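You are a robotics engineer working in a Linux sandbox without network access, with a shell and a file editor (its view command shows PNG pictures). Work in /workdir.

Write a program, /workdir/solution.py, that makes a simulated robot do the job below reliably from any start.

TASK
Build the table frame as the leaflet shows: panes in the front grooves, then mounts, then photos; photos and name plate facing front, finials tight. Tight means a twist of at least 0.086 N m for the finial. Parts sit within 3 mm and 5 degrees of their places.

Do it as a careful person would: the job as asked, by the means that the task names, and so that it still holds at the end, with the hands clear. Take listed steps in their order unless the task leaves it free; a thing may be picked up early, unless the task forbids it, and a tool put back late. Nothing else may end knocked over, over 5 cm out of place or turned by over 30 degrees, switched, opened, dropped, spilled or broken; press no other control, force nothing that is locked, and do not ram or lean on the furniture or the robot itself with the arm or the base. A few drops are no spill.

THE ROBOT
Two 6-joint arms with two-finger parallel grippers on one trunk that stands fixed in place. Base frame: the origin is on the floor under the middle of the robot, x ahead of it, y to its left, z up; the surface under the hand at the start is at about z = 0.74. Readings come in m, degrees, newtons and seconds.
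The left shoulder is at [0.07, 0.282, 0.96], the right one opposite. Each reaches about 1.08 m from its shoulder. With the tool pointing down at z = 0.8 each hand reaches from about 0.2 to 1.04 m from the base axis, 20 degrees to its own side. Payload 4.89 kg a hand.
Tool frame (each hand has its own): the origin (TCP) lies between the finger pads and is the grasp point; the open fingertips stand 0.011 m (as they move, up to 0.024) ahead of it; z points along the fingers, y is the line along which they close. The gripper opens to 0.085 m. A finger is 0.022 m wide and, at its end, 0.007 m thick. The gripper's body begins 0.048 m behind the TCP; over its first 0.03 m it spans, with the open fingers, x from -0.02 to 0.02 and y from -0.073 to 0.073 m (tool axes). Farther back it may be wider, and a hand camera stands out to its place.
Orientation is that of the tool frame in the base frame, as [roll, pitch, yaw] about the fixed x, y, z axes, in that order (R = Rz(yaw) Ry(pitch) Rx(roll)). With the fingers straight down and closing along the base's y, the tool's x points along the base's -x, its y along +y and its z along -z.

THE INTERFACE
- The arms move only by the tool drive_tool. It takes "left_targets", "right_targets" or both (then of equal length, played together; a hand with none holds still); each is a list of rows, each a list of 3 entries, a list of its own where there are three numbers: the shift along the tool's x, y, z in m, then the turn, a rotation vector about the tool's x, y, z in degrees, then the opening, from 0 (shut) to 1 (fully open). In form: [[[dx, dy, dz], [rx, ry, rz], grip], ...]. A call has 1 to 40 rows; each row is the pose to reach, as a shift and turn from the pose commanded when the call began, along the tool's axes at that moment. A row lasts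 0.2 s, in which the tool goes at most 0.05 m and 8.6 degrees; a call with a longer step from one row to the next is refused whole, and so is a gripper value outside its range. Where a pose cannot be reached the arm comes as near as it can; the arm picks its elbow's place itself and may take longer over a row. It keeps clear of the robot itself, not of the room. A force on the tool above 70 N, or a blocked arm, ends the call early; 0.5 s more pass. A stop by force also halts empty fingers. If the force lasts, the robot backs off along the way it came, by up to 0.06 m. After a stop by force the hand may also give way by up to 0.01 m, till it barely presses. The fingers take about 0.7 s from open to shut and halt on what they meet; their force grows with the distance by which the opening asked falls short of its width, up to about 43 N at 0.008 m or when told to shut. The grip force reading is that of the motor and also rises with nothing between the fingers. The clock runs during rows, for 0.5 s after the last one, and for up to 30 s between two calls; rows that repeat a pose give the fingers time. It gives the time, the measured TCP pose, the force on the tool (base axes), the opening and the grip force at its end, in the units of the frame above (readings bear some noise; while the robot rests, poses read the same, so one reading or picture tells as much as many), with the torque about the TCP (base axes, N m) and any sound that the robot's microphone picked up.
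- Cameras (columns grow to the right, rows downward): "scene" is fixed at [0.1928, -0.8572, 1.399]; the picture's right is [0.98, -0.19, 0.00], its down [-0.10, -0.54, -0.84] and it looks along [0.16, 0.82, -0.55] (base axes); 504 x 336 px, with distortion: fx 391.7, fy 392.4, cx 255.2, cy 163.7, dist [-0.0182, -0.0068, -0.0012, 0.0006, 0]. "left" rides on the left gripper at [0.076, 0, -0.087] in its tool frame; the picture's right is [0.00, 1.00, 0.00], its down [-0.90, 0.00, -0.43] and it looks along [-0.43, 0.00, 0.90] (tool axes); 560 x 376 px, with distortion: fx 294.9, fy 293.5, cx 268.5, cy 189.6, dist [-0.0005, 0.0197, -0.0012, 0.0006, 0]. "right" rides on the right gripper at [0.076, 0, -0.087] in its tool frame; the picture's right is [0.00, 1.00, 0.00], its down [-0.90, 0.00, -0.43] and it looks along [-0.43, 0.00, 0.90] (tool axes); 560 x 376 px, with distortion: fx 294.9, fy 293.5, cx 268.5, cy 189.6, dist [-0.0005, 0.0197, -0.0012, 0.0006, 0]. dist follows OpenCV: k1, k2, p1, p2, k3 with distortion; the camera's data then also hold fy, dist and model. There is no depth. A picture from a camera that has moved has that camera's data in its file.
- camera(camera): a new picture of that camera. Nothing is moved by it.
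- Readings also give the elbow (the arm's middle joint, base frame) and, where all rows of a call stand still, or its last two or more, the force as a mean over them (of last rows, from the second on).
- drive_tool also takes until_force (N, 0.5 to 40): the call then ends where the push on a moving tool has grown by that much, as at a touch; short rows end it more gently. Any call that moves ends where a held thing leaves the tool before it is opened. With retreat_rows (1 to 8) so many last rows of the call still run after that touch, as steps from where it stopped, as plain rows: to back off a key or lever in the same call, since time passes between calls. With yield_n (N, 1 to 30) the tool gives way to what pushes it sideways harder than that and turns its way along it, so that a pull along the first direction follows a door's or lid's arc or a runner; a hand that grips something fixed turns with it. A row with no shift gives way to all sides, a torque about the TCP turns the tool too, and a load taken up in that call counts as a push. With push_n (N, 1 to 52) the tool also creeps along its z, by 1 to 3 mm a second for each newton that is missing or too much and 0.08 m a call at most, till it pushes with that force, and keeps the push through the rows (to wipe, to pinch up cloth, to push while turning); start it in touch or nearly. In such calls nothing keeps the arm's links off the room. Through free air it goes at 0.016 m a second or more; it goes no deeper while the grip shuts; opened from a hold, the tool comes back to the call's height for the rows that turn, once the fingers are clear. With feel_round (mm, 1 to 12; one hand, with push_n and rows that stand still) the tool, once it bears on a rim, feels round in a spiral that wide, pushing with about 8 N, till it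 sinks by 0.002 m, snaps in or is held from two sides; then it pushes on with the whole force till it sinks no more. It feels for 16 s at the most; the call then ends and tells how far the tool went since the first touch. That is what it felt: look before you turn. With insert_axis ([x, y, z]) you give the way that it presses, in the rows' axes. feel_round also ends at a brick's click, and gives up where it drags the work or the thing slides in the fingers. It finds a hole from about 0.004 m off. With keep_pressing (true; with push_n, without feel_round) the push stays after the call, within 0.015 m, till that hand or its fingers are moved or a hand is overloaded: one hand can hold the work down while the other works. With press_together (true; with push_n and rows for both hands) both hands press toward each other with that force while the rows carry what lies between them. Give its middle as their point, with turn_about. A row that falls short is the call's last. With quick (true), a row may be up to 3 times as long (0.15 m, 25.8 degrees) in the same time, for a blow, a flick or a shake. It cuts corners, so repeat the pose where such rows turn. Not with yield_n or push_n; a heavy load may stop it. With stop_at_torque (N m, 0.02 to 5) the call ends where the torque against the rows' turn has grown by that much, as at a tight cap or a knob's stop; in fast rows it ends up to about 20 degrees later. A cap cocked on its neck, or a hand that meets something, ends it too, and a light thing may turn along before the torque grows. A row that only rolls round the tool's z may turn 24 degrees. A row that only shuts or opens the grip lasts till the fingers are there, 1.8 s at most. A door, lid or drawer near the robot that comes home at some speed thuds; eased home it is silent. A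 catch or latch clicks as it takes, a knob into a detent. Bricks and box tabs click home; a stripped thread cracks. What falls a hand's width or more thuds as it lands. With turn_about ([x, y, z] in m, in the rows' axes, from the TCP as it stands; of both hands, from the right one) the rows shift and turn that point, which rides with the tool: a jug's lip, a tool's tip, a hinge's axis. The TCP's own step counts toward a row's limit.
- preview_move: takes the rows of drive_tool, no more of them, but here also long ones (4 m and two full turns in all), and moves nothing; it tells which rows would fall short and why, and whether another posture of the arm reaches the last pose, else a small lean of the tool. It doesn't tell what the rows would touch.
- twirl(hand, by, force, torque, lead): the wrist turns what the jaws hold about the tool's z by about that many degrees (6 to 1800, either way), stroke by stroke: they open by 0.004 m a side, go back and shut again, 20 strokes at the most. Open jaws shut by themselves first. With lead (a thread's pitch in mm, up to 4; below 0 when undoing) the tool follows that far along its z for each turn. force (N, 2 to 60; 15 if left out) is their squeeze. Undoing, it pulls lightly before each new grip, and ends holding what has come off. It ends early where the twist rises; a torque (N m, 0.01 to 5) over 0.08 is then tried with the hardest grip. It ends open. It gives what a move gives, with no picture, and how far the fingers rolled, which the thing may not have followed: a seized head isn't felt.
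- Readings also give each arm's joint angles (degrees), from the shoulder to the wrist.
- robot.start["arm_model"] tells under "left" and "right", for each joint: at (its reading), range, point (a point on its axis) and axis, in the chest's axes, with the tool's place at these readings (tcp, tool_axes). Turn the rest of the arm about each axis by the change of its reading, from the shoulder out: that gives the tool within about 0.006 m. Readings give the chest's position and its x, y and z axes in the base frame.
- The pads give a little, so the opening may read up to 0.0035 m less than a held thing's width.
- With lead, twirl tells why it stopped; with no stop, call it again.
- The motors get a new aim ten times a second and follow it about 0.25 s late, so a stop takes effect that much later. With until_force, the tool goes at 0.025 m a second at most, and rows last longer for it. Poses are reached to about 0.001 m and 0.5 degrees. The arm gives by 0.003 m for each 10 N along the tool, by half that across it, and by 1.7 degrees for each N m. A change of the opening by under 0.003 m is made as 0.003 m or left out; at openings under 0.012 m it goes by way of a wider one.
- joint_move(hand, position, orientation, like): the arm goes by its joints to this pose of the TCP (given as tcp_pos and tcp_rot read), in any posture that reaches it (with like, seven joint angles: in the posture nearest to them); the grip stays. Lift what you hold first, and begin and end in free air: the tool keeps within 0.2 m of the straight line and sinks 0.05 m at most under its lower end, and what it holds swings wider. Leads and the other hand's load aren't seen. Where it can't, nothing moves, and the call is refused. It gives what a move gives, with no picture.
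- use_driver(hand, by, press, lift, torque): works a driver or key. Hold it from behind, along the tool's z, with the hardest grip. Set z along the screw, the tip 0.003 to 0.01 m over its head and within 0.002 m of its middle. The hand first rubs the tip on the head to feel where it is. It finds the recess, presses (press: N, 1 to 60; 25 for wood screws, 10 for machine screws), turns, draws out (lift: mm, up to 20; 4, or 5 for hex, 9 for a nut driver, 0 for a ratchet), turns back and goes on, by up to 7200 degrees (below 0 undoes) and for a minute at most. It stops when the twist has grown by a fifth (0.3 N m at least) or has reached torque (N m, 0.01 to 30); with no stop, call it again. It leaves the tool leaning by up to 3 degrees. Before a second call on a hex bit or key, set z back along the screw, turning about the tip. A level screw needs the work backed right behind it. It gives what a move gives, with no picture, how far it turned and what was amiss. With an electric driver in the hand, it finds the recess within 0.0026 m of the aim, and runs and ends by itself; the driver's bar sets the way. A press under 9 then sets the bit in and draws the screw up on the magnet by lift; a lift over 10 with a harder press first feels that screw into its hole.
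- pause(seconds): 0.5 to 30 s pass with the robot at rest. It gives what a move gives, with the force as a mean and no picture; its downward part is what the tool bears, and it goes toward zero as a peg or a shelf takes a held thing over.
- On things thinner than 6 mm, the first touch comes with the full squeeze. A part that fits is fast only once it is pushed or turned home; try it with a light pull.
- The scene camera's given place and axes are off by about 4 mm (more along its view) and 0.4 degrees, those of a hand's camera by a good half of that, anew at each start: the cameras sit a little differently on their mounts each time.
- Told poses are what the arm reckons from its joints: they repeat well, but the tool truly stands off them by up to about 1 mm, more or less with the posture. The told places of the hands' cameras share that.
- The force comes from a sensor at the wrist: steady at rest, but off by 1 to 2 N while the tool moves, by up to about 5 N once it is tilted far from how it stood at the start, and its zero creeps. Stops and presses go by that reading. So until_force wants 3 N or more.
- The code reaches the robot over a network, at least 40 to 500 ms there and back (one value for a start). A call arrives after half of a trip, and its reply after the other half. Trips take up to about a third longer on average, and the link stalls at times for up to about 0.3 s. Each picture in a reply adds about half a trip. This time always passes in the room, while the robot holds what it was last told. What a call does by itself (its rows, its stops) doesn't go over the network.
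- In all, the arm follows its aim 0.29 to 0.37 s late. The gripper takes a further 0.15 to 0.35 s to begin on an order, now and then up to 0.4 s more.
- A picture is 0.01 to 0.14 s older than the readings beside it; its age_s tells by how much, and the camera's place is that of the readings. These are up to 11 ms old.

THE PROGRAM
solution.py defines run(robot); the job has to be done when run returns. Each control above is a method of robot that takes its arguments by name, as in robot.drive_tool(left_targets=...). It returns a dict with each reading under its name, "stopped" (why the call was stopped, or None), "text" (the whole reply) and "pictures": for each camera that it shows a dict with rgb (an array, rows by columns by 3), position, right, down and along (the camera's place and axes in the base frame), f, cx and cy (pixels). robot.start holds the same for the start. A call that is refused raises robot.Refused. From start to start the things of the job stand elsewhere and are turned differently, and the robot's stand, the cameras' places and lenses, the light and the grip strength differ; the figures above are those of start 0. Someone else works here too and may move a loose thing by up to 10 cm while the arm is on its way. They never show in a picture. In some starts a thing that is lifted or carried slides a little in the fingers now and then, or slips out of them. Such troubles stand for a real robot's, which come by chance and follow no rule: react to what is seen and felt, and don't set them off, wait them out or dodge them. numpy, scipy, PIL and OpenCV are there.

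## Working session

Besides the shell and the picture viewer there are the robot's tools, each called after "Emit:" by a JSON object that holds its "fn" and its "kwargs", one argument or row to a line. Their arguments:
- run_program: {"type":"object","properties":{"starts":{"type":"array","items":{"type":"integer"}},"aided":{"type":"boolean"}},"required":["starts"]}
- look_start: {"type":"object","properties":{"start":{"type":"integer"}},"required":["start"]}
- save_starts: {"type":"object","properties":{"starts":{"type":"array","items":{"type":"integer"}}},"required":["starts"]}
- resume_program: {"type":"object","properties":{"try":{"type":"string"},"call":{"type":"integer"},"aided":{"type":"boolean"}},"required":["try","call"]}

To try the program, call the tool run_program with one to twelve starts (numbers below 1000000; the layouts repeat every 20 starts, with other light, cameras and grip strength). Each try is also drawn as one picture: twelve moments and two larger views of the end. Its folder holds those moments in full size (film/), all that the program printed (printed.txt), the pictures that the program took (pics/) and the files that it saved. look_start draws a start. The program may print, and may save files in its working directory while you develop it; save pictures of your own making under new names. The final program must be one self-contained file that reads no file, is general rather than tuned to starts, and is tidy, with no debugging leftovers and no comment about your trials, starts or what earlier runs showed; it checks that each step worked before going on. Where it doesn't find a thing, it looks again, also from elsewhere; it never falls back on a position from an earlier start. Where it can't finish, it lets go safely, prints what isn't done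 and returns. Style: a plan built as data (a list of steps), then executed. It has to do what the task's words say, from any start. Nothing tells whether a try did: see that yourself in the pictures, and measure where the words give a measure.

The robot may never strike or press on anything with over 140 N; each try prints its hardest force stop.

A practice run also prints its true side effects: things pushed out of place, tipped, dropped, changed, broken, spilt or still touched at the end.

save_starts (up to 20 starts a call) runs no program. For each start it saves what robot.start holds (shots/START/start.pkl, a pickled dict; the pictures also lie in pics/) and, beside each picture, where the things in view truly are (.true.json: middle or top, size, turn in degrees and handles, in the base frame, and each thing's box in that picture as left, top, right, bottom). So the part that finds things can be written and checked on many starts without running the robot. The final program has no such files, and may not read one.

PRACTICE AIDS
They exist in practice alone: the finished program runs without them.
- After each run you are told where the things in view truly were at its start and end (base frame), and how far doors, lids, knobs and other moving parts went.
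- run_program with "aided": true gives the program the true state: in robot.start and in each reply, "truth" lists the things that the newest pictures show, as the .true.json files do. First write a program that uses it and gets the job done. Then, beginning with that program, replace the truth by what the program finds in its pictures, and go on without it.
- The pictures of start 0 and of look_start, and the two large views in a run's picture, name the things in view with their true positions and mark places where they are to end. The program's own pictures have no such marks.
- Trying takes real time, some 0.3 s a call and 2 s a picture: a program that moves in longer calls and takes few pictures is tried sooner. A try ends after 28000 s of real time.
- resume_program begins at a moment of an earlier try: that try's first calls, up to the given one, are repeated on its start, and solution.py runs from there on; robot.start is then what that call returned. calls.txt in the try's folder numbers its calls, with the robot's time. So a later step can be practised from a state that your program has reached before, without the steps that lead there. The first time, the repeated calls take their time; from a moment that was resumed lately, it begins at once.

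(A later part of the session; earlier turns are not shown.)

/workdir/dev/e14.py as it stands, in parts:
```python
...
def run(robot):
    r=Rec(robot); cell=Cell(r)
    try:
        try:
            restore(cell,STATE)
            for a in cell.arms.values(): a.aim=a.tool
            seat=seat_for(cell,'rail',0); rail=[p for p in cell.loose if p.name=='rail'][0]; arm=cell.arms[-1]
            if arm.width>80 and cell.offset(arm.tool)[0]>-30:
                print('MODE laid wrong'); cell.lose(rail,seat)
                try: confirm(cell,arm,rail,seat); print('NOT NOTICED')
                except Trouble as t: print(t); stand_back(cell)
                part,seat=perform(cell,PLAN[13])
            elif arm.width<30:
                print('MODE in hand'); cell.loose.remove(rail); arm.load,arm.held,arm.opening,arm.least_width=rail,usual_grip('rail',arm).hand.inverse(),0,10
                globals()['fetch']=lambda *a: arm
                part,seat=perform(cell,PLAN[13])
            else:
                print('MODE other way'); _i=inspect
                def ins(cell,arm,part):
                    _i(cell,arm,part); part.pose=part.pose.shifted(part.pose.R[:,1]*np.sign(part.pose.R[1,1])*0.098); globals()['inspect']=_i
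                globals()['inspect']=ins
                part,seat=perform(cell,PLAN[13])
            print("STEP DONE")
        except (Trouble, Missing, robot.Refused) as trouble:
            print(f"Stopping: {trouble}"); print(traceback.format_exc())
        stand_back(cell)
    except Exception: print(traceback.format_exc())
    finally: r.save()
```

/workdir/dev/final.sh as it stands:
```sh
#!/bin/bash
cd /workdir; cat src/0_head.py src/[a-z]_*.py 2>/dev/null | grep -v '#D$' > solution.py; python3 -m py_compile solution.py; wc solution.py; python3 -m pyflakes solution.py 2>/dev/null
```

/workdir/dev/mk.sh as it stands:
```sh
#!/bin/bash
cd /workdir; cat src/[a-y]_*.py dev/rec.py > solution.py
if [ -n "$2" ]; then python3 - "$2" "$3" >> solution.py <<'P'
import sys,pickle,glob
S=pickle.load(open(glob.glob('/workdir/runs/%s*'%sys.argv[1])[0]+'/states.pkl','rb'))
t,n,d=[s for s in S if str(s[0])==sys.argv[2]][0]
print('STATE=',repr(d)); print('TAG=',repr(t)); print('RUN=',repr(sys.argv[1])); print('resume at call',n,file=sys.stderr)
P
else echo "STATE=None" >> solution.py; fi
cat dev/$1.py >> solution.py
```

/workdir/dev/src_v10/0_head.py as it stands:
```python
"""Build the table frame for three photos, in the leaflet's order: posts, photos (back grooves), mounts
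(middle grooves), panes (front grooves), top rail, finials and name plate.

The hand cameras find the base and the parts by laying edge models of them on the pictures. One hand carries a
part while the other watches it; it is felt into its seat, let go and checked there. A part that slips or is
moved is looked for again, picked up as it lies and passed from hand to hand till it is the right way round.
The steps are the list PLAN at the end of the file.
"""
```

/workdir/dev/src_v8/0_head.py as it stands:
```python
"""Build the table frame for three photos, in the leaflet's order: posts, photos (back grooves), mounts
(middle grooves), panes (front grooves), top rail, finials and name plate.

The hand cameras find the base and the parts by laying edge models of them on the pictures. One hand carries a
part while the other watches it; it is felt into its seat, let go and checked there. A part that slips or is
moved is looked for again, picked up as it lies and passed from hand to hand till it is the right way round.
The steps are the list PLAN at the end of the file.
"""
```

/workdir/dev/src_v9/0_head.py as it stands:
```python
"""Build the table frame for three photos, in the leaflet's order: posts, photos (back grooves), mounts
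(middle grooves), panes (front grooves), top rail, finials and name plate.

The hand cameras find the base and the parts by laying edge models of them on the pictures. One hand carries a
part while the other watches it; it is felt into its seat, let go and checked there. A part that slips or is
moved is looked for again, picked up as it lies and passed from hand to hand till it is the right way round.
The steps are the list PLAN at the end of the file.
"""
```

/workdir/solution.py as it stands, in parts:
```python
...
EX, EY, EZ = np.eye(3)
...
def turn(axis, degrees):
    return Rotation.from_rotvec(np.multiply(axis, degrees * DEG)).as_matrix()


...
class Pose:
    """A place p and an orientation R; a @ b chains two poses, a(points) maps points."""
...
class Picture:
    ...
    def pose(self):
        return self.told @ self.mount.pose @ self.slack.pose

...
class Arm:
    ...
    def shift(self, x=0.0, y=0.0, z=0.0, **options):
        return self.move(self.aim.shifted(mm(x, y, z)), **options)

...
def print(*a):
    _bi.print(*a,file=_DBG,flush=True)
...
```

```bash
cd /workdir && for d in $(ls -d runs/044*); do echo == $d; cut -c1-200 $d/dbg.txt; done
```

```text
== runs/044_start251
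MODE other way
  inspect rail 0.87 [-83.51 -41.47 -30.23] [ 0.41  0.63 -0.27 -0.   -0.   -0.05]
  room 3.0 right [   0.      0.     26.63  127.28 -127.28   -0.  ] (36, 26) [ 0. -0. -1.]
  take rail 26.0 [-0.01 -0.67 -0.03  0.3  -0.    0.11] [-0.2  0.3  0.7] 41.8
  watch 0.9 [-0.05 -8.07  0.68  0.04  0.11  0.01] 26.0 13
  steady 1 False [ 0.11 -0.16  0.   -0.05  0.04  0.18]
  probe (0, 0) False [ 0.11 -0.36 11.   -0.05  0.04  0.18] [-0.7  0.4 -0.1]
  lower [0.7  0.08 0.39 0.05 0.04 0.18] [-1.   0.   0.8]
  confirm rail 0.65 [0.63 0.01 0.42 0.   0.14 0.17] 25 979.7
STEP DONE
```

```bash
cd /workdir && python3 - <<'E'
s=open('dev/e14.py').read()
s=s.replace("print('MODE other way'); _i=inspect","print('MODE other way'); _i=inspect; arm.shift(z=60); rail.pose=Pose([0.375,0.048,rail.pose.p[2]],turn(EZ,-1)@rail.pose.R)")
open('dev/e14.py','w').write(s)
E
bash dev/mk.sh e14 041_start251 12 && python3 -m py_compile solution.py
```

```text
resume at call 386
```

Emit:
{"fn": "resume_program", "kwargs": {
  "try": "039_start251",
  "call": 398,
  "aided": true
}}

```text
start 251: the program ran to its end; ended at 1016 s after 31 calls; force stops 0; side effects: none; picture: runs/045_start251/film.png
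truly, at the start (base frame, m): end post middle [0.317, 0.25, 0.835], turned -90.0 degrees; double grooved post middle [0.417, 0.25, 0.835], turned -90.0 degrees; double grooved post middle [0.417, -0.25, 0.835], turned -90.0 degrees; end post middle [0.317, -0.25, 0.835], turned -90.0 degrees; small pane middle [0.302, 0.365, 0.815], turned -90.0 degrees; small window mount middle [0.562, 0.365, 0.815], turned -90.0 degrees; hill photo middle [0.417, -0.372, 0.815], turned -90.0 degrees; small pane middle [0.387, 0.365, 0.815], turned -90.0 degrees; small window mount middle [0.562, 0.245, 0.815], turned -90.0 degrees; boat photo middle [0.532, -0.358, 0.815], turned -90.0 degrees; small pane middle [0.472, 0.365, 0.815], turned -90.0 degrees; small window mount middle [0.562, -0.24, 0.815], turned -90.0 degrees; sunset photo middle [0.302, -0.358, 0.815], turned -90.0 degrees; top rail middle [0.378, -0.042, 0.758], turned -87.0 degrees; name plate middle [0.299, 0.0, 0.767], turned -90.0 degrees; finial middle [0.288, 0.207, 0.762], turned -151.0 degrees
truly, at the end (base frame, m): end post middle [0.462, 0.152, 0.845], turned -90.0 degrees; double grooved post middle [0.462, 0.051, 0.845], turned -90.0 degrees; double grooved post middle [0.462, -0.051, 0.845], turned -90.0 degrees; end post middle [0.462, -0.152, 0.845], turned 90.0 degrees; small pane middle [0.455, -0.101, 0.845], turned -91.0 degrees; small window mount middle [0.462, -0.102, 0.845], turned -91.0 degrees; hill photo middle [0.469, 0.102, 0.845], turned -90.0 degrees; small pane middle [0.455, -0.001, 0.845], turned -90.0 degrees; small window mount middle [0.462, 0.102, 0.845], turned -90.0 degrees; boat photo middle [0.469, 0.0, 0.845], turned -90.0 degrees; small pane middle [0.456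, 0.102, 0.845], turned -90.0 degrees; small window mount middle [0.462, 0.0, 0.845], turned -90.0 degrees; sunset photo middle [0.469, -0.101, 0.845], turned -91.0 degrees; top rail middle [0.463, 0.0, 0.916], turned -90.0 degrees; name plate middle [0.299, 0.0, 0.767], turned -90.0 degrees; finial middle [0.288, 0.207, 0.762], turned -151.0 degrees
```

```bash
cd /workdir && for d in $(ls -d runs/045*); do echo == $d; cut -c1-200 $d/dbg.txt; done
```

```text
== runs/045_start251
MODE other way
  inspect rail 0.92 [-87.08  48.36 -29.96] [ 0.16  0.07  0.01 -0.    0.    0.88]
  room 3.0 left [  0.     0.    26.63 127.28 127.28   0.  ] (36, 26) [-0. -0. -1.]
  take rail 26.0 [-0.15 -0.91  0.04 -0.1   0.    0.13] [-0.6  0.   0.1] 41.5
  watch 0.89 [  0.32 -98.02   0.39  -0.01   0.12   0.16] 26.0 15
  steady 0 False [ 0.61  0.13  0.41 -0.22  0.12  0.01]
  probe (0, 0) False [ 0.71  0.13 11.71 -0.22  0.12  0.01] [-0.6  0.4 -1.1]
  lower [ 1.21  0.27  0.54 -0.12  0.12  0.01] [-0.8  0.4  0.9]
  confirm rail 0.78 [0.74 0.12 1.23 0.19 0.31 0.19] 27 1002.3
STEP DONE
```

```bash
cd /workdir && sed -i 's/\*0.098)/*-0.098)/' dev/e14.py && bash dev/mk.sh e14 041_start251 12 && python3 -m py_compile solution.py
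```

```text
resume at call 386
```

Emit:
{"fn": "resume_program", "kwargs": {
  "try": "039_start251",
  "call": 398,
  "aided": true
}}

```text
start 251: the program ran to its end; ended at 1016 s after 31 calls; force stops 0; side effects: none; picture: runs/046_start251/film.png
truly, at the start (base frame, m): end post middle [0.317, 0.25, 0.835], turned -90.0 degrees; double grooved post middle [0.417, 0.25, 0.835], turned -90.0 degrees; double grooved post middle [0.417, -0.25, 0.835], turned -90.0 degrees; end post middle [0.317, -0.25, 0.835], turned -90.0 degrees; small pane middle [0.302, 0.365, 0.815], turned -90.0 degrees; small window mount middle [0.562, 0.365, 0.815], turned -90.0 degrees; hill photo middle [0.417, -0.372, 0.815], turned -90.0 degrees; small pane middle [0.387, 0.365, 0.815], turned -90.0 degrees; small window mount middle [0.562, 0.245, 0.815], turned -90.0 degrees; boat photo middle [0.532, -0.358, 0.815], turned -90.0 degrees; small pane middle [0.472, 0.365, 0.815], turned -90.0 degrees; small window mount middle [0.562, -0.24, 0.815], turned -90.0 degrees; sunset photo middle [0.302, -0.358, 0.815], turned -90.0 degrees; top rail middle [0.378, -0.042, 0.758], turned -87.0 degrees; name plate middle [0.299, 0.0, 0.767], turned -90.0 degrees; finial middle [0.288, 0.207, 0.762], turned -151.0 degrees
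truly, at the end (base frame, m): end post middle [0.462, 0.152, 0.845], turned -90.0 degrees; double grooved post middle [0.462, 0.051, 0.845], turned -90.0 degrees; double grooved post middle [0.462, -0.051, 0.845], turned -90.0 degrees; end post middle [0.462, -0.152, 0.845], turned 90.0 degrees; small pane middle [0.455, -0.101, 0.845], turned -90.0 degrees; small window mount middle [0.462, -0.102, 0.845], turned -91.0 degrees; hill photo middle [0.469, 0.102, 0.845], turned -90.0 degrees; small pane middle [0.455, -0.001, 0.845], turned -90.0 degrees; small window mount middle [0.462, 0.102, 0.845], turned -90.0 degrees; boat photo middle [0.469, 0.0, 0.845], turned -89.0 degrees; small pane middle [0.456, 0.102, 0.845], turned -90.0 degrees; small window mount middle [0.463, 0.0, 0.845], turned -89.0 degrees; sunset photo middle [0.469, -0.101, 0.845], turned -91.0 degrees; top rail middle [0.463, -0.001, 0.916], turned -90.0 degrees; name plate middle [0.299, 0.0, 0.767], turned -90.0 degrees; finial middle [0.288, 0.207, 0.762], turned -151.0 degrees
```

```bash
cd /workdir && for d in $(ls -d runs/046*); do echo == $d; cut -c1-200 $d/dbg.txt; done
```

```text
== runs/046_start251
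MODE other way
  inspect rail 0.92 [-86.92  48.33 -30.09] [ 0.32  0.04 -0.12 -0.    0.    0.9 ]
  room 3.0 left [  0.     0.    26.63 127.28 127.28   0.  ] (36, 26) [ 0. -0. -1.]
  take rail 26.0 [-0.55  0.25 -0.78  0.3  -0.1  -0.14] [-0.4 -0.2  0.2] 41.9
  watch 0.9 [ 0.05 98.05  1.05  0.12  0.04 -0.07] 26.0 15
  steady 0 False [-0.24  0.21  1.17  0.41  0.04  0.08]
  probe (0, 0) False [-0.14 -0.09 12.17  0.41  0.04  0.08] [-0.5 -0.3 -0.9]
  lower [ 0.03 -0.78  1.03  0.21  0.04 -0.02] [-0.6  0.6  0.7]
  confirm rail 0.81 [-0.2  -0.24  0.62  0.12  0.3   0.19] 27 1002.2
STEP DONE
```

```bash
cd /workdir && bash dev/final.sh; awk 'length>120' solution.py; grep -c '#D\|REC\|snapshot\|open(\|pickle' solution.py; diff dev/final_v10.py solution.py; cp solution.py dev/final_v11.py; rm -rf dev/src_v11; cp -r src dev/src_v11; df -h /workdir | tail -1
```

```text
  2215  13545 108221 solution.py
0
467,468c467,468
<     """Fit a body where it is thought to be. Each of the searches (steps, margin) counts only if it
<     fits better by its margin, since close edges are easily taken for one another."""
---
>     """Fit a body where it is thought to be. Each of the searches (steps, margin) sets out from its middle step,
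>     and counts only if it fits better by its margin, since close edges are easily taken for one another."""
471,472c471,473
<         body.pose = start
<         search(body, pictures, steps, others, blur=0.8)
---
>         middle = steps[len(steps) // 2]
>         body.pose = start.nudged(middle)
>         search(body, pictures, steps - middle, others, blur=0.8)
1118a1120,1125
> def along_rail():
>     """The searches for a rail that may be off lengthways. Its holes repeat and only its ends tell them apart,
>     so it is searched stretch by stretch, each with the edges that would then be in view."""
>     return [(grid(y=(13, 1)) + middle, 0.04) for middle in grid(y=(125, 25))]
> 
> 
1120c1127,1128
<     """The searches for a part that may be off its seat: too high, leaning in its slot, or aside with its post."""
---
>     """The searches for a part that may be off its seat: too high, leaning in its slot, aside with its post,
>     or on the studs by the wrong holes."""
1122c1130,1131
<     special = {"name plate": [(leaning, 0.03)], "finial": [(grid(x=(2, 0.5), y=(2, 0.5), z=(1, 0.5)), 0.05)]}
---
>     special = {"name plate": [(leaning, 0.03)], "finial": [(grid(x=(2, 0.5), y=(2, 0.5), z=(1, 0.5)), 0.05)],
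>                "rail": along_rail()}
1641,1642c1650,1652
<     """From where the other hand's camera watches a part go into its seat."""
<     special = {"rail": (-190, 200, 290, -45, 35), "name plate": (-120, 270, 150, -70, 35)}
---
>     """From where the other hand's camera watches a part go into its seat. The rail may be held off its middle."""
>     aside = max(cell.offset(arm.tool)[1] * arm.other.side - 30, 0)
>     special = {"rail": (-190, 200 + aside, 290, -45, 35), "name plate": (-120, 270, 150, -70, 35)}
1659,1660c1669,1670
<     lengthways = (grid(y=(110, 1)), 0.03) if part.name == "rail" else (grid(z=(33, 1)), 0.08)
<     share = settle(part, pictures, freedom, cell.frame, [(grid(z=(12, 0.5)), 0.02), (slides, 0.08), lengthways])
---
>     lengthways = along_rail() if part.name == "rail" else [(grid(z=(33, 1)), 0.08)]
>     share = settle(part, pictures, freedom, cell.frame, [(grid(z=(12, 0.5)), 0.02), (slides, 0.08), *lengthways])
1687c1697,1700
<         arm.move(arm.hand_for(seat @ Pose(mm(*nudge, fitting.above))))
---
>         above = arm.hand_for(seat @ Pose(mm(*nudge, fitting.above)))
>         if not arm.tool.near(above, 40, 30):
>             cell.park(arm.other)
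>         arm.move(above)
/dev/vda        252G  4.1G   78G   6% /
```

Emit:
{"fn": "run_program", "kwargs": {
  "starts": [252,253,254,255,256,257,258,259,260,261,262,263]
}}

```text
start 252: the program ran to its end; ended at 2279 s after 736 calls; force stops 0; side effects: none; picture: runs/047_start252/film.png
truly, at the start (base frame, m): end post middle [0.317, 0.2, 0.835], turned -90.0 degrees; double grooved post middle [0.417, 0.2, 0.835], turned -90.0 degrees; double grooved post middle [0.417, -0.3, 0.835], turned -90.0 degrees; end post middle [0.317, -0.3, 0.835], turned -90.0 degrees; small window mount middle [0.562, 0.315, 0.815], turned -90.0 degrees; hill photo middle [0.417, -0.422, 0.815], turned -90.0 degrees; small pane middle [0.387, 0.315, 0.815], turned -90.0 degrees; small window mount middle [0.562, 0.195, 0.815], turned -90.0 degrees; boat photo middle [0.532, -0.408, 0.815], turned -90.0 degrees; small pane middle [0.472, 0.315, 0.815], turned -90.0 degrees; small window mount middle [0.562, -0.29, 0.815], turned -90.0 degrees; sunset photo middle [0.302, -0.408, 0.815], turned -90.0 degrees; top rail middle [0.359, -0.05, 0.758], turned -90.0 degrees; name plate middle [0.299, -0.05, 0.767], turned -90.0 degrees; finial middle [0.299, 0.09, 0.765], turned -90.0 degrees; finial middle [0.281, 0.055, 0.762], turned 104.0 degrees
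truly, at the end (base frame, m): end post middle [0.462, 0.102, 0.845], turned -92.0 degrees; double grooved post middle [0.462, 0.001, 0.845], turned -91.0 degrees; double grooved post middle [0.462, -0.101, 0.845], turned -92.0 degrees; end post middle [0.462, -0.202, 0.845], turned 88.0 degrees; small pane middle [0.455, -0.152, 0.845], turned -90.0 degrees; small window mount middle [0.463, -0.152, 0.845], turned -90.0 degrees; hill photo middle [0.469, 0.052, 0.845], turned -90.0 degrees; small pane middle [0.456, -0.05, 0.845], turned -90.0 degrees; small window mount middle [0.463, 0.051, 0.845], turned -90.0 degrees; boat photo middle [0.469, -0.05, 0.845], turned -89.0 degrees; small pane middle [0.456, 0.052, 0.845], turned -90.0 degrees; small window mount middle [0.462, -0.049, 0.845], turned -90.0 degrees; sunset photo middle [0.469, -0.152, 0.845], turned -90.0 degrees; top rail middle [0.462, -0.05, 0.916], turned -90.0 degrees; name plate middle [0.434, -0.051, 0.788], turned -90.0 degrees; finial middle [0.462, 0.001, 0.935], turned -60.0 degrees
pane 2: the pane is no longer where it was
rail 1: the rail slipped out of the fingers
finial 4: the finial slipped out of the fingers
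The frame is built.

start 253: the program ran to its end; ended at 1833 s after 618 calls; force stops 0; side effects: none; picture: runs/047_start253/film.png
truly, at the start (base frame, m): end post middle [0.317, 0.2, 0.835], turned -90.0 degrees; double grooved post middle [0.417, 0.2, 0.835], turned -90.0 degrees; double grooved post middle [0.417, -0.3, 0.835], turned -90.0 degrees; end post middle [0.317, -0.3, 0.835], turned -90.0 degrees; small pane middle [0.302, 0.315, 0.815], turned -90.0 degrees; small window mount middle [0.562, 0.315, 0.815], turned -90.0 degrees; hill photo middle [0.417, -0.422, 0.815], turned -90.0 degrees; small pane middle [0.387, 0.315, 0.815], turned -90.0 degrees; small window mount middle [0.562, 0.195, 0.815], turned -90.0 degrees; boat photo middle [0.532, -0.408, 0.815], turned -90.0 degrees; small pane middle [0.472, 0.315, 0.815], turned -90.0 degrees; small window mount middle [0.562, -0.29, 0.815], turned -90.0 degrees; sunset photo middle [0.302, -0.408, 0.815], turned -90.0 degrees; top rail middle [0.359, -0.05, 0.758], turned -90.0 degrees; name plate middle [0.299, -0.05, 0.767], turned -90.0 degrees; finial middle [0.299, 0.09, 0.765], turned -90.0 degrees
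truly, at the end (base frame, m): end post middle [0.462, 0.102, 0.845], turned -92.0 degrees; double grooved post middle [0.462, 0.0, 0.845], turned -92.0 degrees; double grooved post middle [0.462, -0.101, 0.845], turned -93.0 degrees; end post middle [0.462, -0.202, 0.845], turned 87.0 degrees; small pane middle [0.455, -0.151, 0.845], turned -90.0 degrees; small window mount middle [0.462, -0.152, 0.845], turned -90.0 degrees; hill photo middle [0.469, 0.051, 0.845], turned -90.0 degrees; small pane middle [0.455, -0.051, 0.845], turned -90.0 degrees; small window mount middle [0.462, 0.051, 0.845], turned -90.0 degrees; boat photo middle [0.469, -0.051, 0.845], turned -90.0 degrees; small pane middle [0.455, 0.051, 0.845], turned -90.0 degrees; small window mount middle [0.462, -0.051, 0.845], turned -90.0 degrees; sunset photo middle [0.469, -0.152, 0.845], turned -90.0 degrees; top rail middle [0.462, -0.049, 0.916], turned -90.0 degrees; name plate middle [0.434, -0.05, 0.788], turned -90.0 degrees; finial middle [0.462, 0.0, 0.935], turned -59.0 degrees
The frame is built.

start 254: the program ran to its end; ended at 1779 s after 633 calls; force stops 0; side effects: none; picture: runs/047_start254/film.png
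truly, at the start (base frame, m): end post middle [0.317, 0.2, 0.835], turned -90.0 degrees; double grooved post middle [0.417, 0.2, 0.835], turned -90.0 degrees; double grooved post middle [0.417, -0.3, 0.835], turned -90.0 degrees; end post middle [0.317, -0.3, 0.835], turned -90.0 degrees; small pane middle [0.302, 0.315, 0.815], turned -90.0 degrees; small window mount middle [0.562, 0.315, 0.815], turned -90.0 degrees; hill photo middle [0.417, -0.422, 0.815], turned -90.0 degrees; small pane middle [0.387, 0.315, 0.815], turned -90.0 degrees; small window mount middle [0.562, 0.195, 0.815], turned -90.0 degrees; boat photo middle [0.532, -0.408, 0.815], turned -90.0 degrees; small pane middle [0.472, 0.315, 0.815], turned -90.0 degrees; small window mount middle [0.562, -0.29, 0.815], turned -90.0 degrees; sunset photo middle [0.302, -0.408, 0.815], turned -90.0 degrees; top rail middle [0.359, -0.05, 0.758], turned -90.0 degrees; name plate middle [0.299, -0.05, 0.767], turned -90.0 degrees; finial middle [0.299, 0.09, 0.765], turned -90.0 degrees
truly, at the end (base frame, m): end post middle [0.462, 0.102, 0.845], turned -91.0 degrees; double grooved post middle [0.462, 0.001, 0.845], turned -91.0 degrees; double grooved post middle [0.462, -0.101, 0.845], turned -92.0 degrees; end post middle [0.462, -0.202, 0.845], turned 88.0 degrees; small pane middle [0.456, -0.15, 0.845], turned -89.0 degrees; small window mount middle [0.462, -0.152, 0.845], turned -89.0 degrees; hill photo middle [0.469, 0.052, 0.845], turned -90.0 degrees; small pane middle [0.455, -0.05, 0.845], turned -90.0 degrees; small window mount middle [0.463, 0.052, 0.845], turned -90.0 degrees; boat photo middle [0.469, -0.051, 0.845], turned -90.0 degrees; small pane middle [0.456, 0.052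, 0.845], turned -90.0 degrees; small window mount middle [0.462, -0.051, 0.845], turned -90.0 degrees; sunset photo middle [0.469, -0.151, 0.845], turned -89.0 degrees; top rail middle [0.463, -0.05, 0.916], turned -90.0 degrees; name plate middle [0.434, -0.05, 0.788], turned -90.0 degrees; finial middle [0.462, 0.001, 0.935], turned -60.0 degrees
The frame is built.

start 255: the program ran to its end; ended at 2090 s after 685 calls; force stops 0; side effects: none; picture: runs/047_start255/film.png
truly, at the start (base frame, m): end post middle [0.317, 0.15, 0.835], turned -90.0 degrees; double grooved post middle [0.417, 0.15, 0.835], turned -90.0 degrees; double grooved post middle [0.417, -0.35, 0.835], turned -90.0 degrees; end post middle [0.317, -0.35, 0.835], turned -90.0 degrees; small pane middle [0.302, 0.265, 0.815], turned -90.0 degrees; small window mount middle [0.562, 0.265, 0.815], turned -90.0 degrees; hill photo middle [0.417, -0.472, 0.815], turned -90.0 degrees; small pane middle [0.387, 0.265, 0.815], turned -90.0 degrees; small window mount middle [0.562, 0.145, 0.815], turned -90.0 degrees; boat photo middle [0.532, -0.458, 0.815], turned -90.0 degrees; small pane middle [0.472, 0.265, 0.815], turned -90.0 degrees; small window mount middle [0.562, -0.34, 0.815], turned -90.0 degrees; sunset photo middle [0.302, -0.458, 0.815], turned -90.0 degrees; top rail middle [0.359, -0.1, 0.758], turned -90.0 degrees; name plate middle [0.299, -0.1, 0.767], turned -90.0 degrees; finial middle [0.297, 0.09, 0.762], turned 98.0 degrees
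truly, at the end (base frame, m): end post middle [0.462, 0.052, 0.845], turned -92.0 degrees; double grooved post middle [0.462, -0.049, 0.845], turned -92.0 degrees; double grooved post middle [0.462, -0.15, 0.845], turned -92.0 degrees; end post middle [0.462, -0.252, 0.845], turned 88.0 degrees; small pane middle [0.456, -0.201, 0.845], turned -89.0 degrees; small window mount middle [0.462, -0.202, 0.845], turned -90.0 degrees; hill photo middle [0.469, 0.002, 0.845], turned -90.0 degrees; small pane middle [0.455, -0.099, 0.845], turned -89.0 degrees; small window mount middle [0.462, 0.002, 0.845], turned -90.0 degrees; boat photo middle [0.469, -0.1, 0.845], turned -90.0 degrees; small pane middle [0.456, 0.002, 0.845], turned -90.0 degrees; small window mount middle [0.462, -0.099, 0.845], turned -89.0 degrees; sunset photo middle [0.469, -0.202, 0.845], turned -90.0 degrees; top rail middle [0.463, -0.1, 0.916], turned -90.0 degrees; name plate middle [0.434, -0.1, 0.788], turned -90.0 degrees; finial middle [0.462, 0.052, 0.935], turned -113.0 degrees
finial 1: the fingers did not get hold of the finial
finial 4: the finial is no longer where it was
The frame is built.

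start 256: the program ran to its end; ended at 1684 s after 575 calls; force stops 0; side effects: none; picture: runs/047_start256/film.png
truly, at the start (base frame, m): end post middle [0.317, 0.2, 0.835], turned -90.0 degrees; double grooved post middle [0.417, 0.2, 0.835], turned -90.0 degrees; double grooved post middle [0.417, -0.3, 0.835], turned -90.0 degrees; end post middle [0.317, -0.3, 0.835], turned -90.0 degrees; small pane middle [0.302, 0.315, 0.815], turned -90.0 degrees; small window mount middle [0.562, 0.315, 0.815], turned -90.0 degrees; hill photo middle [0.417, -0.422, 0.815], turned -90.0 degrees; small pane middle [0.387, 0.315, 0.815], turned -90.0 degrees; small window mount middle [0.562, 0.195, 0.815], turned -90.0 degrees; boat photo middle [0.532, -0.408, 0.815], turned -90.0 degrees; small pane middle [0.472, 0.315, 0.815], turned -90.0 degrees; small window mount middle [0.562, -0.29, 0.815], turned -90.0 degrees; sunset photo middle [0.302, -0.408, 0.815], turned -90.0 degrees; top rail middle [0.381, -0.082, 0.758], turned 85.0 degrees; name plate middle [0.299, -0.05, 0.767], turned -90.0 degrees; finial middle [0.288, 0.134, 0.762], turned 137.0 degrees
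truly, at the end (base frame, m): end post middle [0.462, 0.102, 0.845], turned -92.0 degrees; double grooved post middle [0.462, 0.001, 0.845], turned -92.0 degrees; double grooved post middle [0.462, -0.1, 0.845], turned -92.0 degrees; end post middle [0.462, -0.202, 0.845], turned 88.0 degrees; small pane middle [0.455, -0.15, 0.845], turned -90.0 degrees; small window mount middle [0.462, -0.152, 0.845], turned -90.0 degrees; hill photo middle [0.469, 0.052, 0.845], turned -90.0 degrees; small pane middle [0.456, -0.05, 0.845], turned -89.0 degrees; small window mount middle [0.462, 0.052, 0.845], turned -90.0 degrees; boat photo middle [0.469, -0.05, 0.845], turned -89.0 degrees; small pane middle [0.456, 0.052, 0.845], turned -90.0 degrees; small window mount middle [0.462, -0.049, 0.845], turned -89.0 degrees; sunset photo middle [0.469, -0.151, 0.845], turned -90.0 degrees; top rail middle [0.462, -0.051, 0.916], turned 90.0 degrees; name plate middle [0.434, -0.049, 0.788], turned -90.0 degrees; finial middle [0.462, 0.102, 0.935], turned 125.0 degrees
The frame is built.

start 257: the program ran to its end; ended at 1753 s after 559 calls; force stops 0; side effects: none; picture: runs/047_start257/film.png
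truly, at the start (base frame, m): end post middle [0.317, 0.2, 0.835], turned -90.0 degrees; double grooved post middle [0.417, 0.2, 0.835], turned -90.0 degrees; double grooved post middle [0.417, -0.3, 0.835], turned -90.0 degrees; end post middle [0.317, -0.3, 0.835], turned -90.0 degrees; small pane middle [0.302, 0.315, 0.815], turned -90.0 degrees; small window mount middle [0.562, 0.315, 0.815], turned -90.0 degrees; hill photo middle [0.417, -0.422, 0.815], turned -90.0 degrees; small pane middle [0.387, 0.315, 0.815], turned -90.0 degrees; small window mount middle [0.562, 0.195, 0.815], turned -90.0 degrees; boat photo middle [0.532, -0.408, 0.815], turned -90.0 degrees; small pane middle [0.472, 0.315, 0.815], turned -90.0 degrees; small window mount middle [0.562, -0.29, 0.815], turned -90.0 degrees; sunset photo middle [0.302, -0.408, 0.815], turned -90.0 degrees; top rail middle [0.359, -0.05, 0.758], turned -90.0 degrees; name plate middle [0.299, -0.05, 0.767], turned -90.0 degrees; finial middle [0.299, 0.09, 0.765], turned -90.0 degrees
truly, at the end (base frame, m): end post middle [0.462, 0.102, 0.845], turned -92.0 degrees; double grooved post middle [0.462, 0.001, 0.845], turned -92.0 degrees; double grooved post middle [0.462, -0.101, 0.845], turned -91.0 degrees; end post middle [0.462, -0.202, 0.845], turned 88.0 degrees; small pane middle [0.455, -0.151, 0.845], turned -90.0 degrees; small window mount middle [0.462, -0.152, 0.845], turned -90.0 degrees; hill photo middle [0.469, 0.051, 0.845], turned -90.0 degrees; small pane middle [0.455, -0.049, 0.845], turned -90.0 degrees; small window mount middle [0.462, 0.052, 0.845], turned -90.0 degrees; boat photo middle [0.469, -0.049, 0.845], turned -89.0 degrees; small pane middle [0.455, 0.051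, 0.845], turned -90.0 degrees; small window mount middle [0.462, -0.05, 0.845], turned -89.0 degrees; sunset photo middle [0.469, -0.152, 0.845], turned -90.0 degrees; top rail middle [0.463, -0.05, 0.916], turned -90.0 degrees; name plate middle [0.435, -0.05, 0.788], turned -90.0 degrees; finial middle [0.462, 0.102, 0.935], turned -61.0 degrees
The frame is built.

start 258: the program ran to its end; ended at 2272 s after 814 calls; force stops 0; side effects: none; picture: runs/047_start258/film.png
truly, at the start (base frame, m): end post middle [0.317, 0.2, 0.835], turned -90.0 degrees; double grooved post middle [0.417, 0.2, 0.835], turned -90.0 degrees; double grooved post middle [0.417, -0.3, 0.835], turned -90.0 degrees; end post middle [0.317, -0.3, 0.835], turned -90.0 degrees; small pane middle [0.302, 0.315, 0.815], turned -90.0 degrees; small window mount middle [0.562, 0.315, 0.815], turned -90.0 degrees; hill photo middle [0.417, -0.422, 0.815], turned -90.0 degrees; small pane middle [0.387, 0.315, 0.815], turned -90.0 degrees; small window mount middle [0.562, 0.195, 0.815], turned -90.0 degrees; boat photo middle [0.532, -0.408, 0.815], turned -90.0 degrees; small pane middle [0.472, 0.315, 0.815], turned -90.0 degrees; small window mount middle [0.562, -0.29, 0.815], turned -90.0 degrees; sunset photo middle [0.302, -0.408, 0.815], turned -90.0 degrees; top rail middle [0.389, -0.044, 0.758], turned 89.0 degrees; name plate middle [0.299, -0.05, 0.767], turned -90.0 degrees; finial middle [0.288, 0.075, 0.762], turned -121.0 degrees
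truly, at the end (base frame, m): end post middle [0.463, 0.101, 0.845], turned -92.0 degrees; double grooved post middle [0.462, 0.0, 0.845], turned -91.0 degrees; double grooved post middle [0.462, -0.101, 0.845], turned -90.0 degrees; end post middle [0.462, -0.202, 0.845], turned 89.0 degrees; small pane middle [0.455, -0.151, 0.845], turned -90.0 degrees; small window mount middle [0.462, -0.152, 0.845], turned -90.0 degrees; hill photo middle [0.469, 0.05, 0.845], turned -90.0 degrees; small pane middle [0.456, -0.05, 0.845], turned -89.0 degrees; small window mount middle [0.462, 0.05, 0.845], turned -90.0 degrees; boat photo middle [0.469, -0.05, 0.845], turned -89.0 degrees; small pane middle [0.456, 0.051, 0.845], turned -90.0 degrees; small window mount middle [0.462, -0.05, 0.845], turned -89.0 degrees; sunset photo middle [0.469, -0.152, 0.845], turned -90.0 degrees; top rail middle [0.462, -0.05, 0.916], turned 90.0 degrees; name plate middle [0.435, -0.05, 0.788], turned -90.0 degrees; finial middle [0.462, -0.101, 0.935], turned -38.0 degrees
boat photo 2: the boat photo slipped out of the fingers
boat photo 2: the boat photo cannot be made out in the hand
boat photo 2: the boat photo cannot be made out in the hand
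name plate 1: the name plate does not go in
The frame is built.

start 259: the program ran to its end; ended at 1749 s after 597 calls; force stops 0; side effects: none; picture: runs/047_start259/film.png
truly, at the start (base frame, m): end post middle [0.317, 0.2, 0.835], turned -90.0 degrees; double grooved post middle [0.417, 0.2, 0.835], turned -90.0 degrees; double grooved post middle [0.417, -0.3, 0.835], turned -90.0 degrees; end post middle [0.317, -0.3, 0.835], turned -90.0 degrees; small pane middle [0.302, 0.315, 0.815], turned -90.0 degrees; small window mount middle [0.562, 0.315, 0.815], turned -90.0 degrees; hill photo middle [0.417, -0.422, 0.815], turned -90.0 degrees; small pane middle [0.387, 0.315, 0.815], turned -90.0 degrees; small window mount middle [0.562, 0.195, 0.815], turned -90.0 degrees; boat photo middle [0.532, -0.408, 0.815], turned -90.0 degrees; small pane middle [0.472, 0.315, 0.815], turned -90.0 degrees; small window mount middle [0.562, -0.29, 0.815], turned -90.0 degrees; sunset photo middle [0.302, -0.408, 0.815], turned -90.0 degrees; top rail middle [0.361, -0.009, 0.758], turned -86.0 degrees; name plate middle [0.299, -0.05, 0.767], turned -90.0 degrees; finial middle [0.294, 0.163, 0.762], turned -175.0 degrees
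truly, at the end (base frame, m): end post middle [0.462, 0.101, 0.845], turned -92.0 degrees; double grooved post middle [0.462, 0.0, 0.845], turned -92.0 degrees; double grooved post middle [0.462, -0.101, 0.845], turned -92.0 degrees; end post middle [0.462, -0.202, 0.845], turned 88.0 degrees; small pane middle [0.455, -0.151, 0.845], turned -90.0 degrees; small window mount middle [0.462, -0.151, 0.845], turned -90.0 degrees; hill photo middle [0.469, 0.051, 0.845], turned -90.0 degrees; small pane middle [0.456, -0.051, 0.845], turned -90.0 degrees; small window mount middle [0.462, 0.051, 0.845], turned -90.0 degrees; boat photo middle [0.469, -0.051, 0.845], turned -89.0 degrees; small pane middle [0.456, 0.051, 0.845], turned -90.0 degrees; small window mount middle [0.463, -0.051, 0.845], turned -89.0 degrees; sunset photo middle [0.469, -0.151, 0.845], turned -90.0 degrees; top rail middle [0.462, -0.049, 0.916], turned -90.0 degrees; name plate middle [0.435, -0.051, 0.788], turned -90.0 degrees; finial middle [0.462, 0.101, 0.935], turned 127.0 degrees
The frame is built.

start 260: the program ran to its end; ended at 2026 s after 634 calls; force stops 0; side effects: none; picture: runs/047_start260/film.png
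truly, at the start (base frame, m): end post middle [0.317, 0.2, 0.835], turned -90.0 degrees; double grooved post middle [0.417, 0.2, 0.835], turned -90.0 degrees; double grooved post middle [0.417, -0.3, 0.835], turned -90.0 degrees; end post middle [0.317, -0.3, 0.835], turned -90.0 degrees; small pane middle [0.302, 0.315, 0.815], turned -90.0 degrees; small window mount middle [0.562, 0.315, 0.815], turned -90.0 degrees; hill photo middle [0.417, -0.422, 0.815], turned -90.0 degrees; small pane middle [0.387, 0.315, 0.815], turned -90.0 degrees; small window mount middle [0.562, 0.195, 0.815], turned -90.0 degrees; boat photo middle [0.532, -0.408, 0.815], turned -90.0 degrees; small pane middle [0.472, 0.315, 0.815], turned -90.0 degrees; small window mount middle [0.562, -0.29, 0.815], turned -90.0 degrees; sunset photo middle [0.302, -0.408, 0.815], turned -90.0 degrees; top rail middle [0.359, -0.05, 0.758], turned -90.0 degrees; name plate middle [0.299, -0.05, 0.767], turned -90.0 degrees; finial middle [0.299, 0.09, 0.765], turned -90.0 degrees
truly, at the end (base frame, m): end post middle [0.463, 0.102, 0.845], turned -92.0 degrees; double grooved post middle [0.462, 0.001, 0.845], turned -91.0 degrees; double grooved post middle [0.462, -0.101, 0.845], turned -90.0 degrees; end post middle [0.462, -0.202, 0.845], turned 88.0 degrees; small pane middle [0.456, -0.152, 0.845], turned -90.0 degrees; small window mount middle [0.462, -0.152, 0.845], turned -90.0 degrees; hill photo middle [0.469, 0.051, 0.845], turned -90.0 degrees; small pane middle [0.456, -0.051, 0.845], turned -89.0 degrees; small window mount middle [0.463, 0.051, 0.845], turned -90.0 degrees; boat photo middle [0.469, -0.05, 0.845], turned -90.0 degrees; small pane middle [0.456, 0.052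, 0.845], turned -90.0 degrees; small window mount middle [0.462, -0.049, 0.845], turned -89.0 degrees; sunset photo middle [0.469, -0.152, 0.845], turned -90.0 degrees; top rail middle [0.462, -0.05, 0.916], turned -90.0 degrees; name plate middle [0.434, -0.05, 0.788], turned -90.0 degrees; finial middle [0.463, 0.102, 0.935], turned 19.0 degrees
finial 1: the fingers did not get hold of the finial
The frame is built.

start 261: the program ran to its end; ended at 2370 s after 837 calls; force stops 0; side effects: none; picture: runs/047_start261/film.png
truly, at the start (base frame, m): end post middle [0.317, 0.2, 0.835], turned -90.0 degrees; double grooved post middle [0.417, 0.2, 0.835], turned -90.0 degrees; double grooved post middle [0.417, -0.3, 0.835], turned -90.0 degrees; end post middle [0.317, -0.3, 0.835], turned -90.0 degrees; small pane middle [0.302, 0.315, 0.815], turned -90.0 degrees; small window mount middle [0.562, 0.315, 0.815], turned -90.0 degrees; hill photo middle [0.417, -0.422, 0.815], turned -90.0 degrees; small pane middle [0.387, 0.315, 0.815], turned -90.0 degrees; small window mount middle [0.562, 0.195, 0.815], turned -90.0 degrees; boat photo middle [0.532, -0.408, 0.815], turned -90.0 degrees; small pane middle [0.472, 0.315, 0.815], turned -90.0 degrees; small window mount middle [0.562, -0.29, 0.815], turned -90.0 degrees; sunset photo middle [0.302, -0.408, 0.815], turned -90.0 degrees; top rail middle [0.359, -0.05, 0.758], turned -90.0 degrees; name plate middle [0.299, -0.05, 0.767], turned -90.0 degrees; finial middle [0.287, 0.128, 0.762], turned 1.0 degrees
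truly, at the end (base frame, m): end post middle [0.462, 0.102, 0.845], turned -92.0 degrees; double grooved post middle [0.462, 0.0, 0.845], turned -92.0 degrees; double grooved post middle [0.462, -0.101, 0.845], turned -91.0 degrees; end post middle [0.462, -0.202, 0.845], turned 88.0 degrees; small pane middle [0.455, -0.152, 0.845], turned -90.0 degrees; small window mount middle [0.462, -0.152, 0.845], turned -90.0 degrees; hill photo middle [0.469, 0.051, 0.845], turned -90.0 degrees; small pane middle [0.456, -0.05, 0.845], turned -89.0 degrees; small window mount middle [0.463, 0.051, 0.845], turned -90.0 degrees; boat photo middle [0.469, -0.05, 0.845], turned -90.0 degrees; small pane middle [0.456, 0.052, 0.845], turned -90.0 degrees; small window mount middle [0.462, -0.05, 0.845], turned -90.0 degrees; sunset photo middle [0.469, -0.152, 0.845], turned -90.0 degrees; top rail middle [0.463, -0.05, 0.916], turned -90.0 degrees; name plate middle [0.434, -0.05, 0.788], turned -90.0 degrees; finial middle [0.462, 0.102, 0.935], turned 130.0 degrees
finial 2: the finial slipped out of the fingers
finial 2: the fingers did not get hold of the finial
finial 2: the finial slipped out of the fingers
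name plate 1: the name plate does not go in
The frame is built.

start 262: the program ran to its end; ended at 1775 s after 576 calls; force stops 0; side effects: none; picture: runs/047_start262/film.png
truly, at the start (base frame, m): end post middle [0.317, 0.15, 0.835], turned -90.0 degrees; double grooved post middle [0.417, 0.15, 0.835], turned -90.0 degrees; double grooved post middle [0.417, -0.35, 0.835], turned -90.0 degrees; small pane middle [0.302, 0.265, 0.815], turned -90.0 degrees; small window mount middle [0.562, 0.265, 0.815], turned -90.0 degrees; hill photo middle [0.417, -0.472, 0.815], turned -90.0 degrees; small pane middle [0.387, 0.265, 0.815], turned -90.0 degrees; small window mount middle [0.562, 0.145, 0.815], turned -90.0 degrees; boat photo middle [0.532, -0.458, 0.815], turned -90.0 degrees; small pane middle [0.472, 0.265, 0.815], turned -90.0 degrees; small window mount middle [0.562, -0.34, 0.815], turned -90.0 degrees; top rail middle [0.359, -0.1, 0.758], turned -90.0 degrees; name plate middle [0.299, -0.1, 0.767], turned -90.0 degrees; finial middle [0.299, 0.04, 0.765], turned -90.0 degrees; finial middle [0.299, -0.02, 0.765], turned -90.0 degrees; finial middle [0.299, -0.18, 0.765], turned -90.0 degrees
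truly, at the end (base frame, m): end post middle [0.462, 0.052, 0.845], turned -92.0 degrees; double grooved post middle [0.462, -0.049, 0.845], turned -91.0 degrees; double grooved post middle [0.462, -0.15, 0.845], turned -91.0 degrees; end post middle [0.463, -0.252, 0.845], turned 89.0 degrees; small pane middle [0.456, -0.201, 0.846], turned -89.0 degrees; small window mount middle [0.462, -0.201, 0.846], turned -90.0 degrees; hill photo middle [0.469, 0.002, 0.845], turned -90.0 degrees; small pane middle [0.456, -0.1, 0.845], turned -90.0 degrees; small window mount middle [0.463, 0.002, 0.845], turned -90.0 degrees; boat photo middle [0.469, -0.1, 0.845], turned -90.0 degrees; small pane middle [0.456, 0.002, 0.845], turned -90.0 degrees; small window mount middle [0.462, -0.099, 0.845], turned -89.0 degrees; sunset photo middle [0.469, -0.202, 0.846], turned -90.0 degrees; top rail middle [0.462, -0.1, 0.916], turned -90.0 degrees; name plate middle [0.434, -0.1, 0.788], turned -90.0 degrees; finial middle [0.462, 0.052, 0.935], turned -59.0 degrees
The frame is built.

start 263: the program ran to its end; ended at 2134 s after 663 calls; force stops 0; side effects: none; picture: runs/047_start263/film.png
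truly, at the start (base frame, m): end post middle [0.317, 0.2, 0.835], turned -90.0 degrees; double grooved post middle [0.417, 0.2, 0.835], turned -90.0 degrees; double grooved post middle [0.417, -0.3, 0.835], turned -90.0 degrees; end post middle [0.317, -0.3, 0.835], turned -90.0 degrees; small pane middle [0.302, 0.315, 0.815], turned -90.0 degrees; small window mount middle [0.562, 0.315, 0.815], turned -90.0 degrees; hill photo middle [0.417, -0.422, 0.815], turned -90.0 degrees; small pane middle [0.387, 0.315, 0.815], turned -90.0 degrees; small window mount middle [0.562, 0.195, 0.815], turned -90.0 degrees; boat photo middle [0.532, -0.408, 0.815], turned -90.0 degrees; small pane middle [0.472, 0.315, 0.815], turned -90.0 degrees; small window mount middle [0.562, -0.29, 0.815], turned -90.0 degrees; sunset photo middle [0.302, -0.408, 0.815], turned -90.0 degrees; top rail middle [0.359, -0.05, 0.758], turned -90.0 degrees; name plate middle [0.299, -0.05, 0.767], turned -90.0 degrees; finial middle [0.299, 0.09, 0.765], turned -90.0 degrees
truly, at the end (base frame, m): end post middle [0.462, 0.102, 0.845], turned -92.0 degrees; double grooved post middle [0.462, 0.0, 0.845], turned -92.0 degrees; double grooved post middle [0.462, -0.101, 0.845], turned -92.0 degrees; end post middle [0.462, -0.202, 0.845], turned 88.0 degrees; small pane middle [0.455, -0.151, 0.845], turned -90.0 degrees; small window mount middle [0.462, -0.151, 0.845], turned -90.0 degrees; hill photo middle [0.469, 0.05, 0.845], turned -90.0 degrees; small pane middle [0.455, -0.05, 0.845], turned -89.0 degrees; small window mount middle [0.462, 0.052, 0.845], turned -90.0 degrees; boat photo middle [0.469, -0.05, 0.845], turned -90.0 degrees; small pane middle [0.456, 0.052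, 0.845], turned -90.0 degrees; small window mount middle [0.462, -0.05, 0.845], turned -89.0 degrees; sunset photo middle [0.469, -0.151, 0.845], turned -89.0 degrees; top rail middle [0.462, -0.049, 0.916], turned -90.0 degrees; name plate middle [0.434, -0.051, 0.788], turned -90.0 degrees; finial middle [0.462, 0.102, 0.935], turned -59.0 degrees
mount 1: the mount slipped out of the fingers
finial 4: the finial slipped out of the fingers
finial 4: the finial slipped out of the fingers
The frame is built.
```

```bash
cd /workdir && python3 - <<'E'
import glob,os,cv2,numpy as np
ims=[]
for f in sorted(glob.glob('runs/047_*')):
    files=[x for x in sorted(glob.glob(f+'/pics/*.png'),key=lambda x:int(os.path.basename(x).split('_')[0]))]
    calls=[int(l.split()[0]) for l in open(f+'/calls.txt') if l.split()[-1]=='camera']
    files=[x for x in files if not os.path.basename(x).startswith('000')][:len(calls)]
    im=cv2.imread(files[-2])[::-1,::-1].copy(); cv2.putText(im,f[-3:],(5,25),0,0.8,(0,0,255),2); ims.append(im)
cv2.imwrite('/tmp/v.png',np.vstack([np.hstack(ims[i:i+3]) for i in (0,3,6,9)]))
E
for s in 258 261; do tail -150 runs/047_start$s/calls.txt | awk '{printf "%s%s ", $1, substr($4,1,1)}'; echo; done
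```

```text
665d 666d 667d 668d 669d 670c 671d 672c 673d 674d 675d 676d 677d 678d 679c 680d 681c 682d 683d 684d 685d 686c 687d 688c 689d 690d 691d 692d 693d 694c 695d 696c 697d 698d 699d 700d 701c 702d 703c 704d 705d 706d 707d 708d 709c 710d 711c 712d 713d 714d 715d 716d 717d 718c 719d 720c 721d 722d 723d 724d 725d 726d 727d 728d 729d 730c 731d 732c 733d 734d 735c 736d 737c 738d 739d 740d 741c 742d 743c 744d 745d 746d 747d 748d 749d 750c 751d 752c 753d 754d 755d 756d 757d 758d 759c 760d 761c 762d 763d 764d 765d 766d 767d 768c 769d 770c 771d 772d 773d 774d 775c 776d 777c 778d 779d 780d 781d 782c 783d 784c 785d 786d 787d 788d 789d 790c 791d 792c 793d 794d 795d 796d 797c 798d 799c 800d 801d 802d 803d 804d 805d 806d 807d 808c 809d 810c 811d 812d 813d 814d 
688d 689d 690d 691c 692d 693c 694d 695d 696d 697t 698d 699t 700d 701t 702d 703d 704c 705d 706c 707d 708d 709c 710d 711c 712d 713d 714d 715d 716d 717d 718c 719d 720c 721d 722d 723d 724d 725c 726d 727c 728d 729d 730d 731d 732c 733d 734c 735d 736d 737d 738d 739d 740c 741d 742c 743d 744d 745d 746d 747d 748d 749c 750d 751c 752d 753d 754d 755d 756c 757d 758c 759d 760d 761d 762d 763d 764d 765c 766d 767c 768d 769d 770d 771d 772d 773c 774d 775c 776d 777d 778d 779d 780c 781d 782c 783d 784d 785d 786d 787d 788c 789d 790c 791d 792d 793d 794d 795d 796d 797d 798d 799d 800c 801d 802c 803d 804d 805c 806d 807c 808d 809d 810d 811c 812d 813c 814d 815d 816d 817d 818c 819d 820c 821d 822d 823d 824d 825d 826d 827d 828d 829d 830d 831c 832d 833c 834d 835d 836d 837d 
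```

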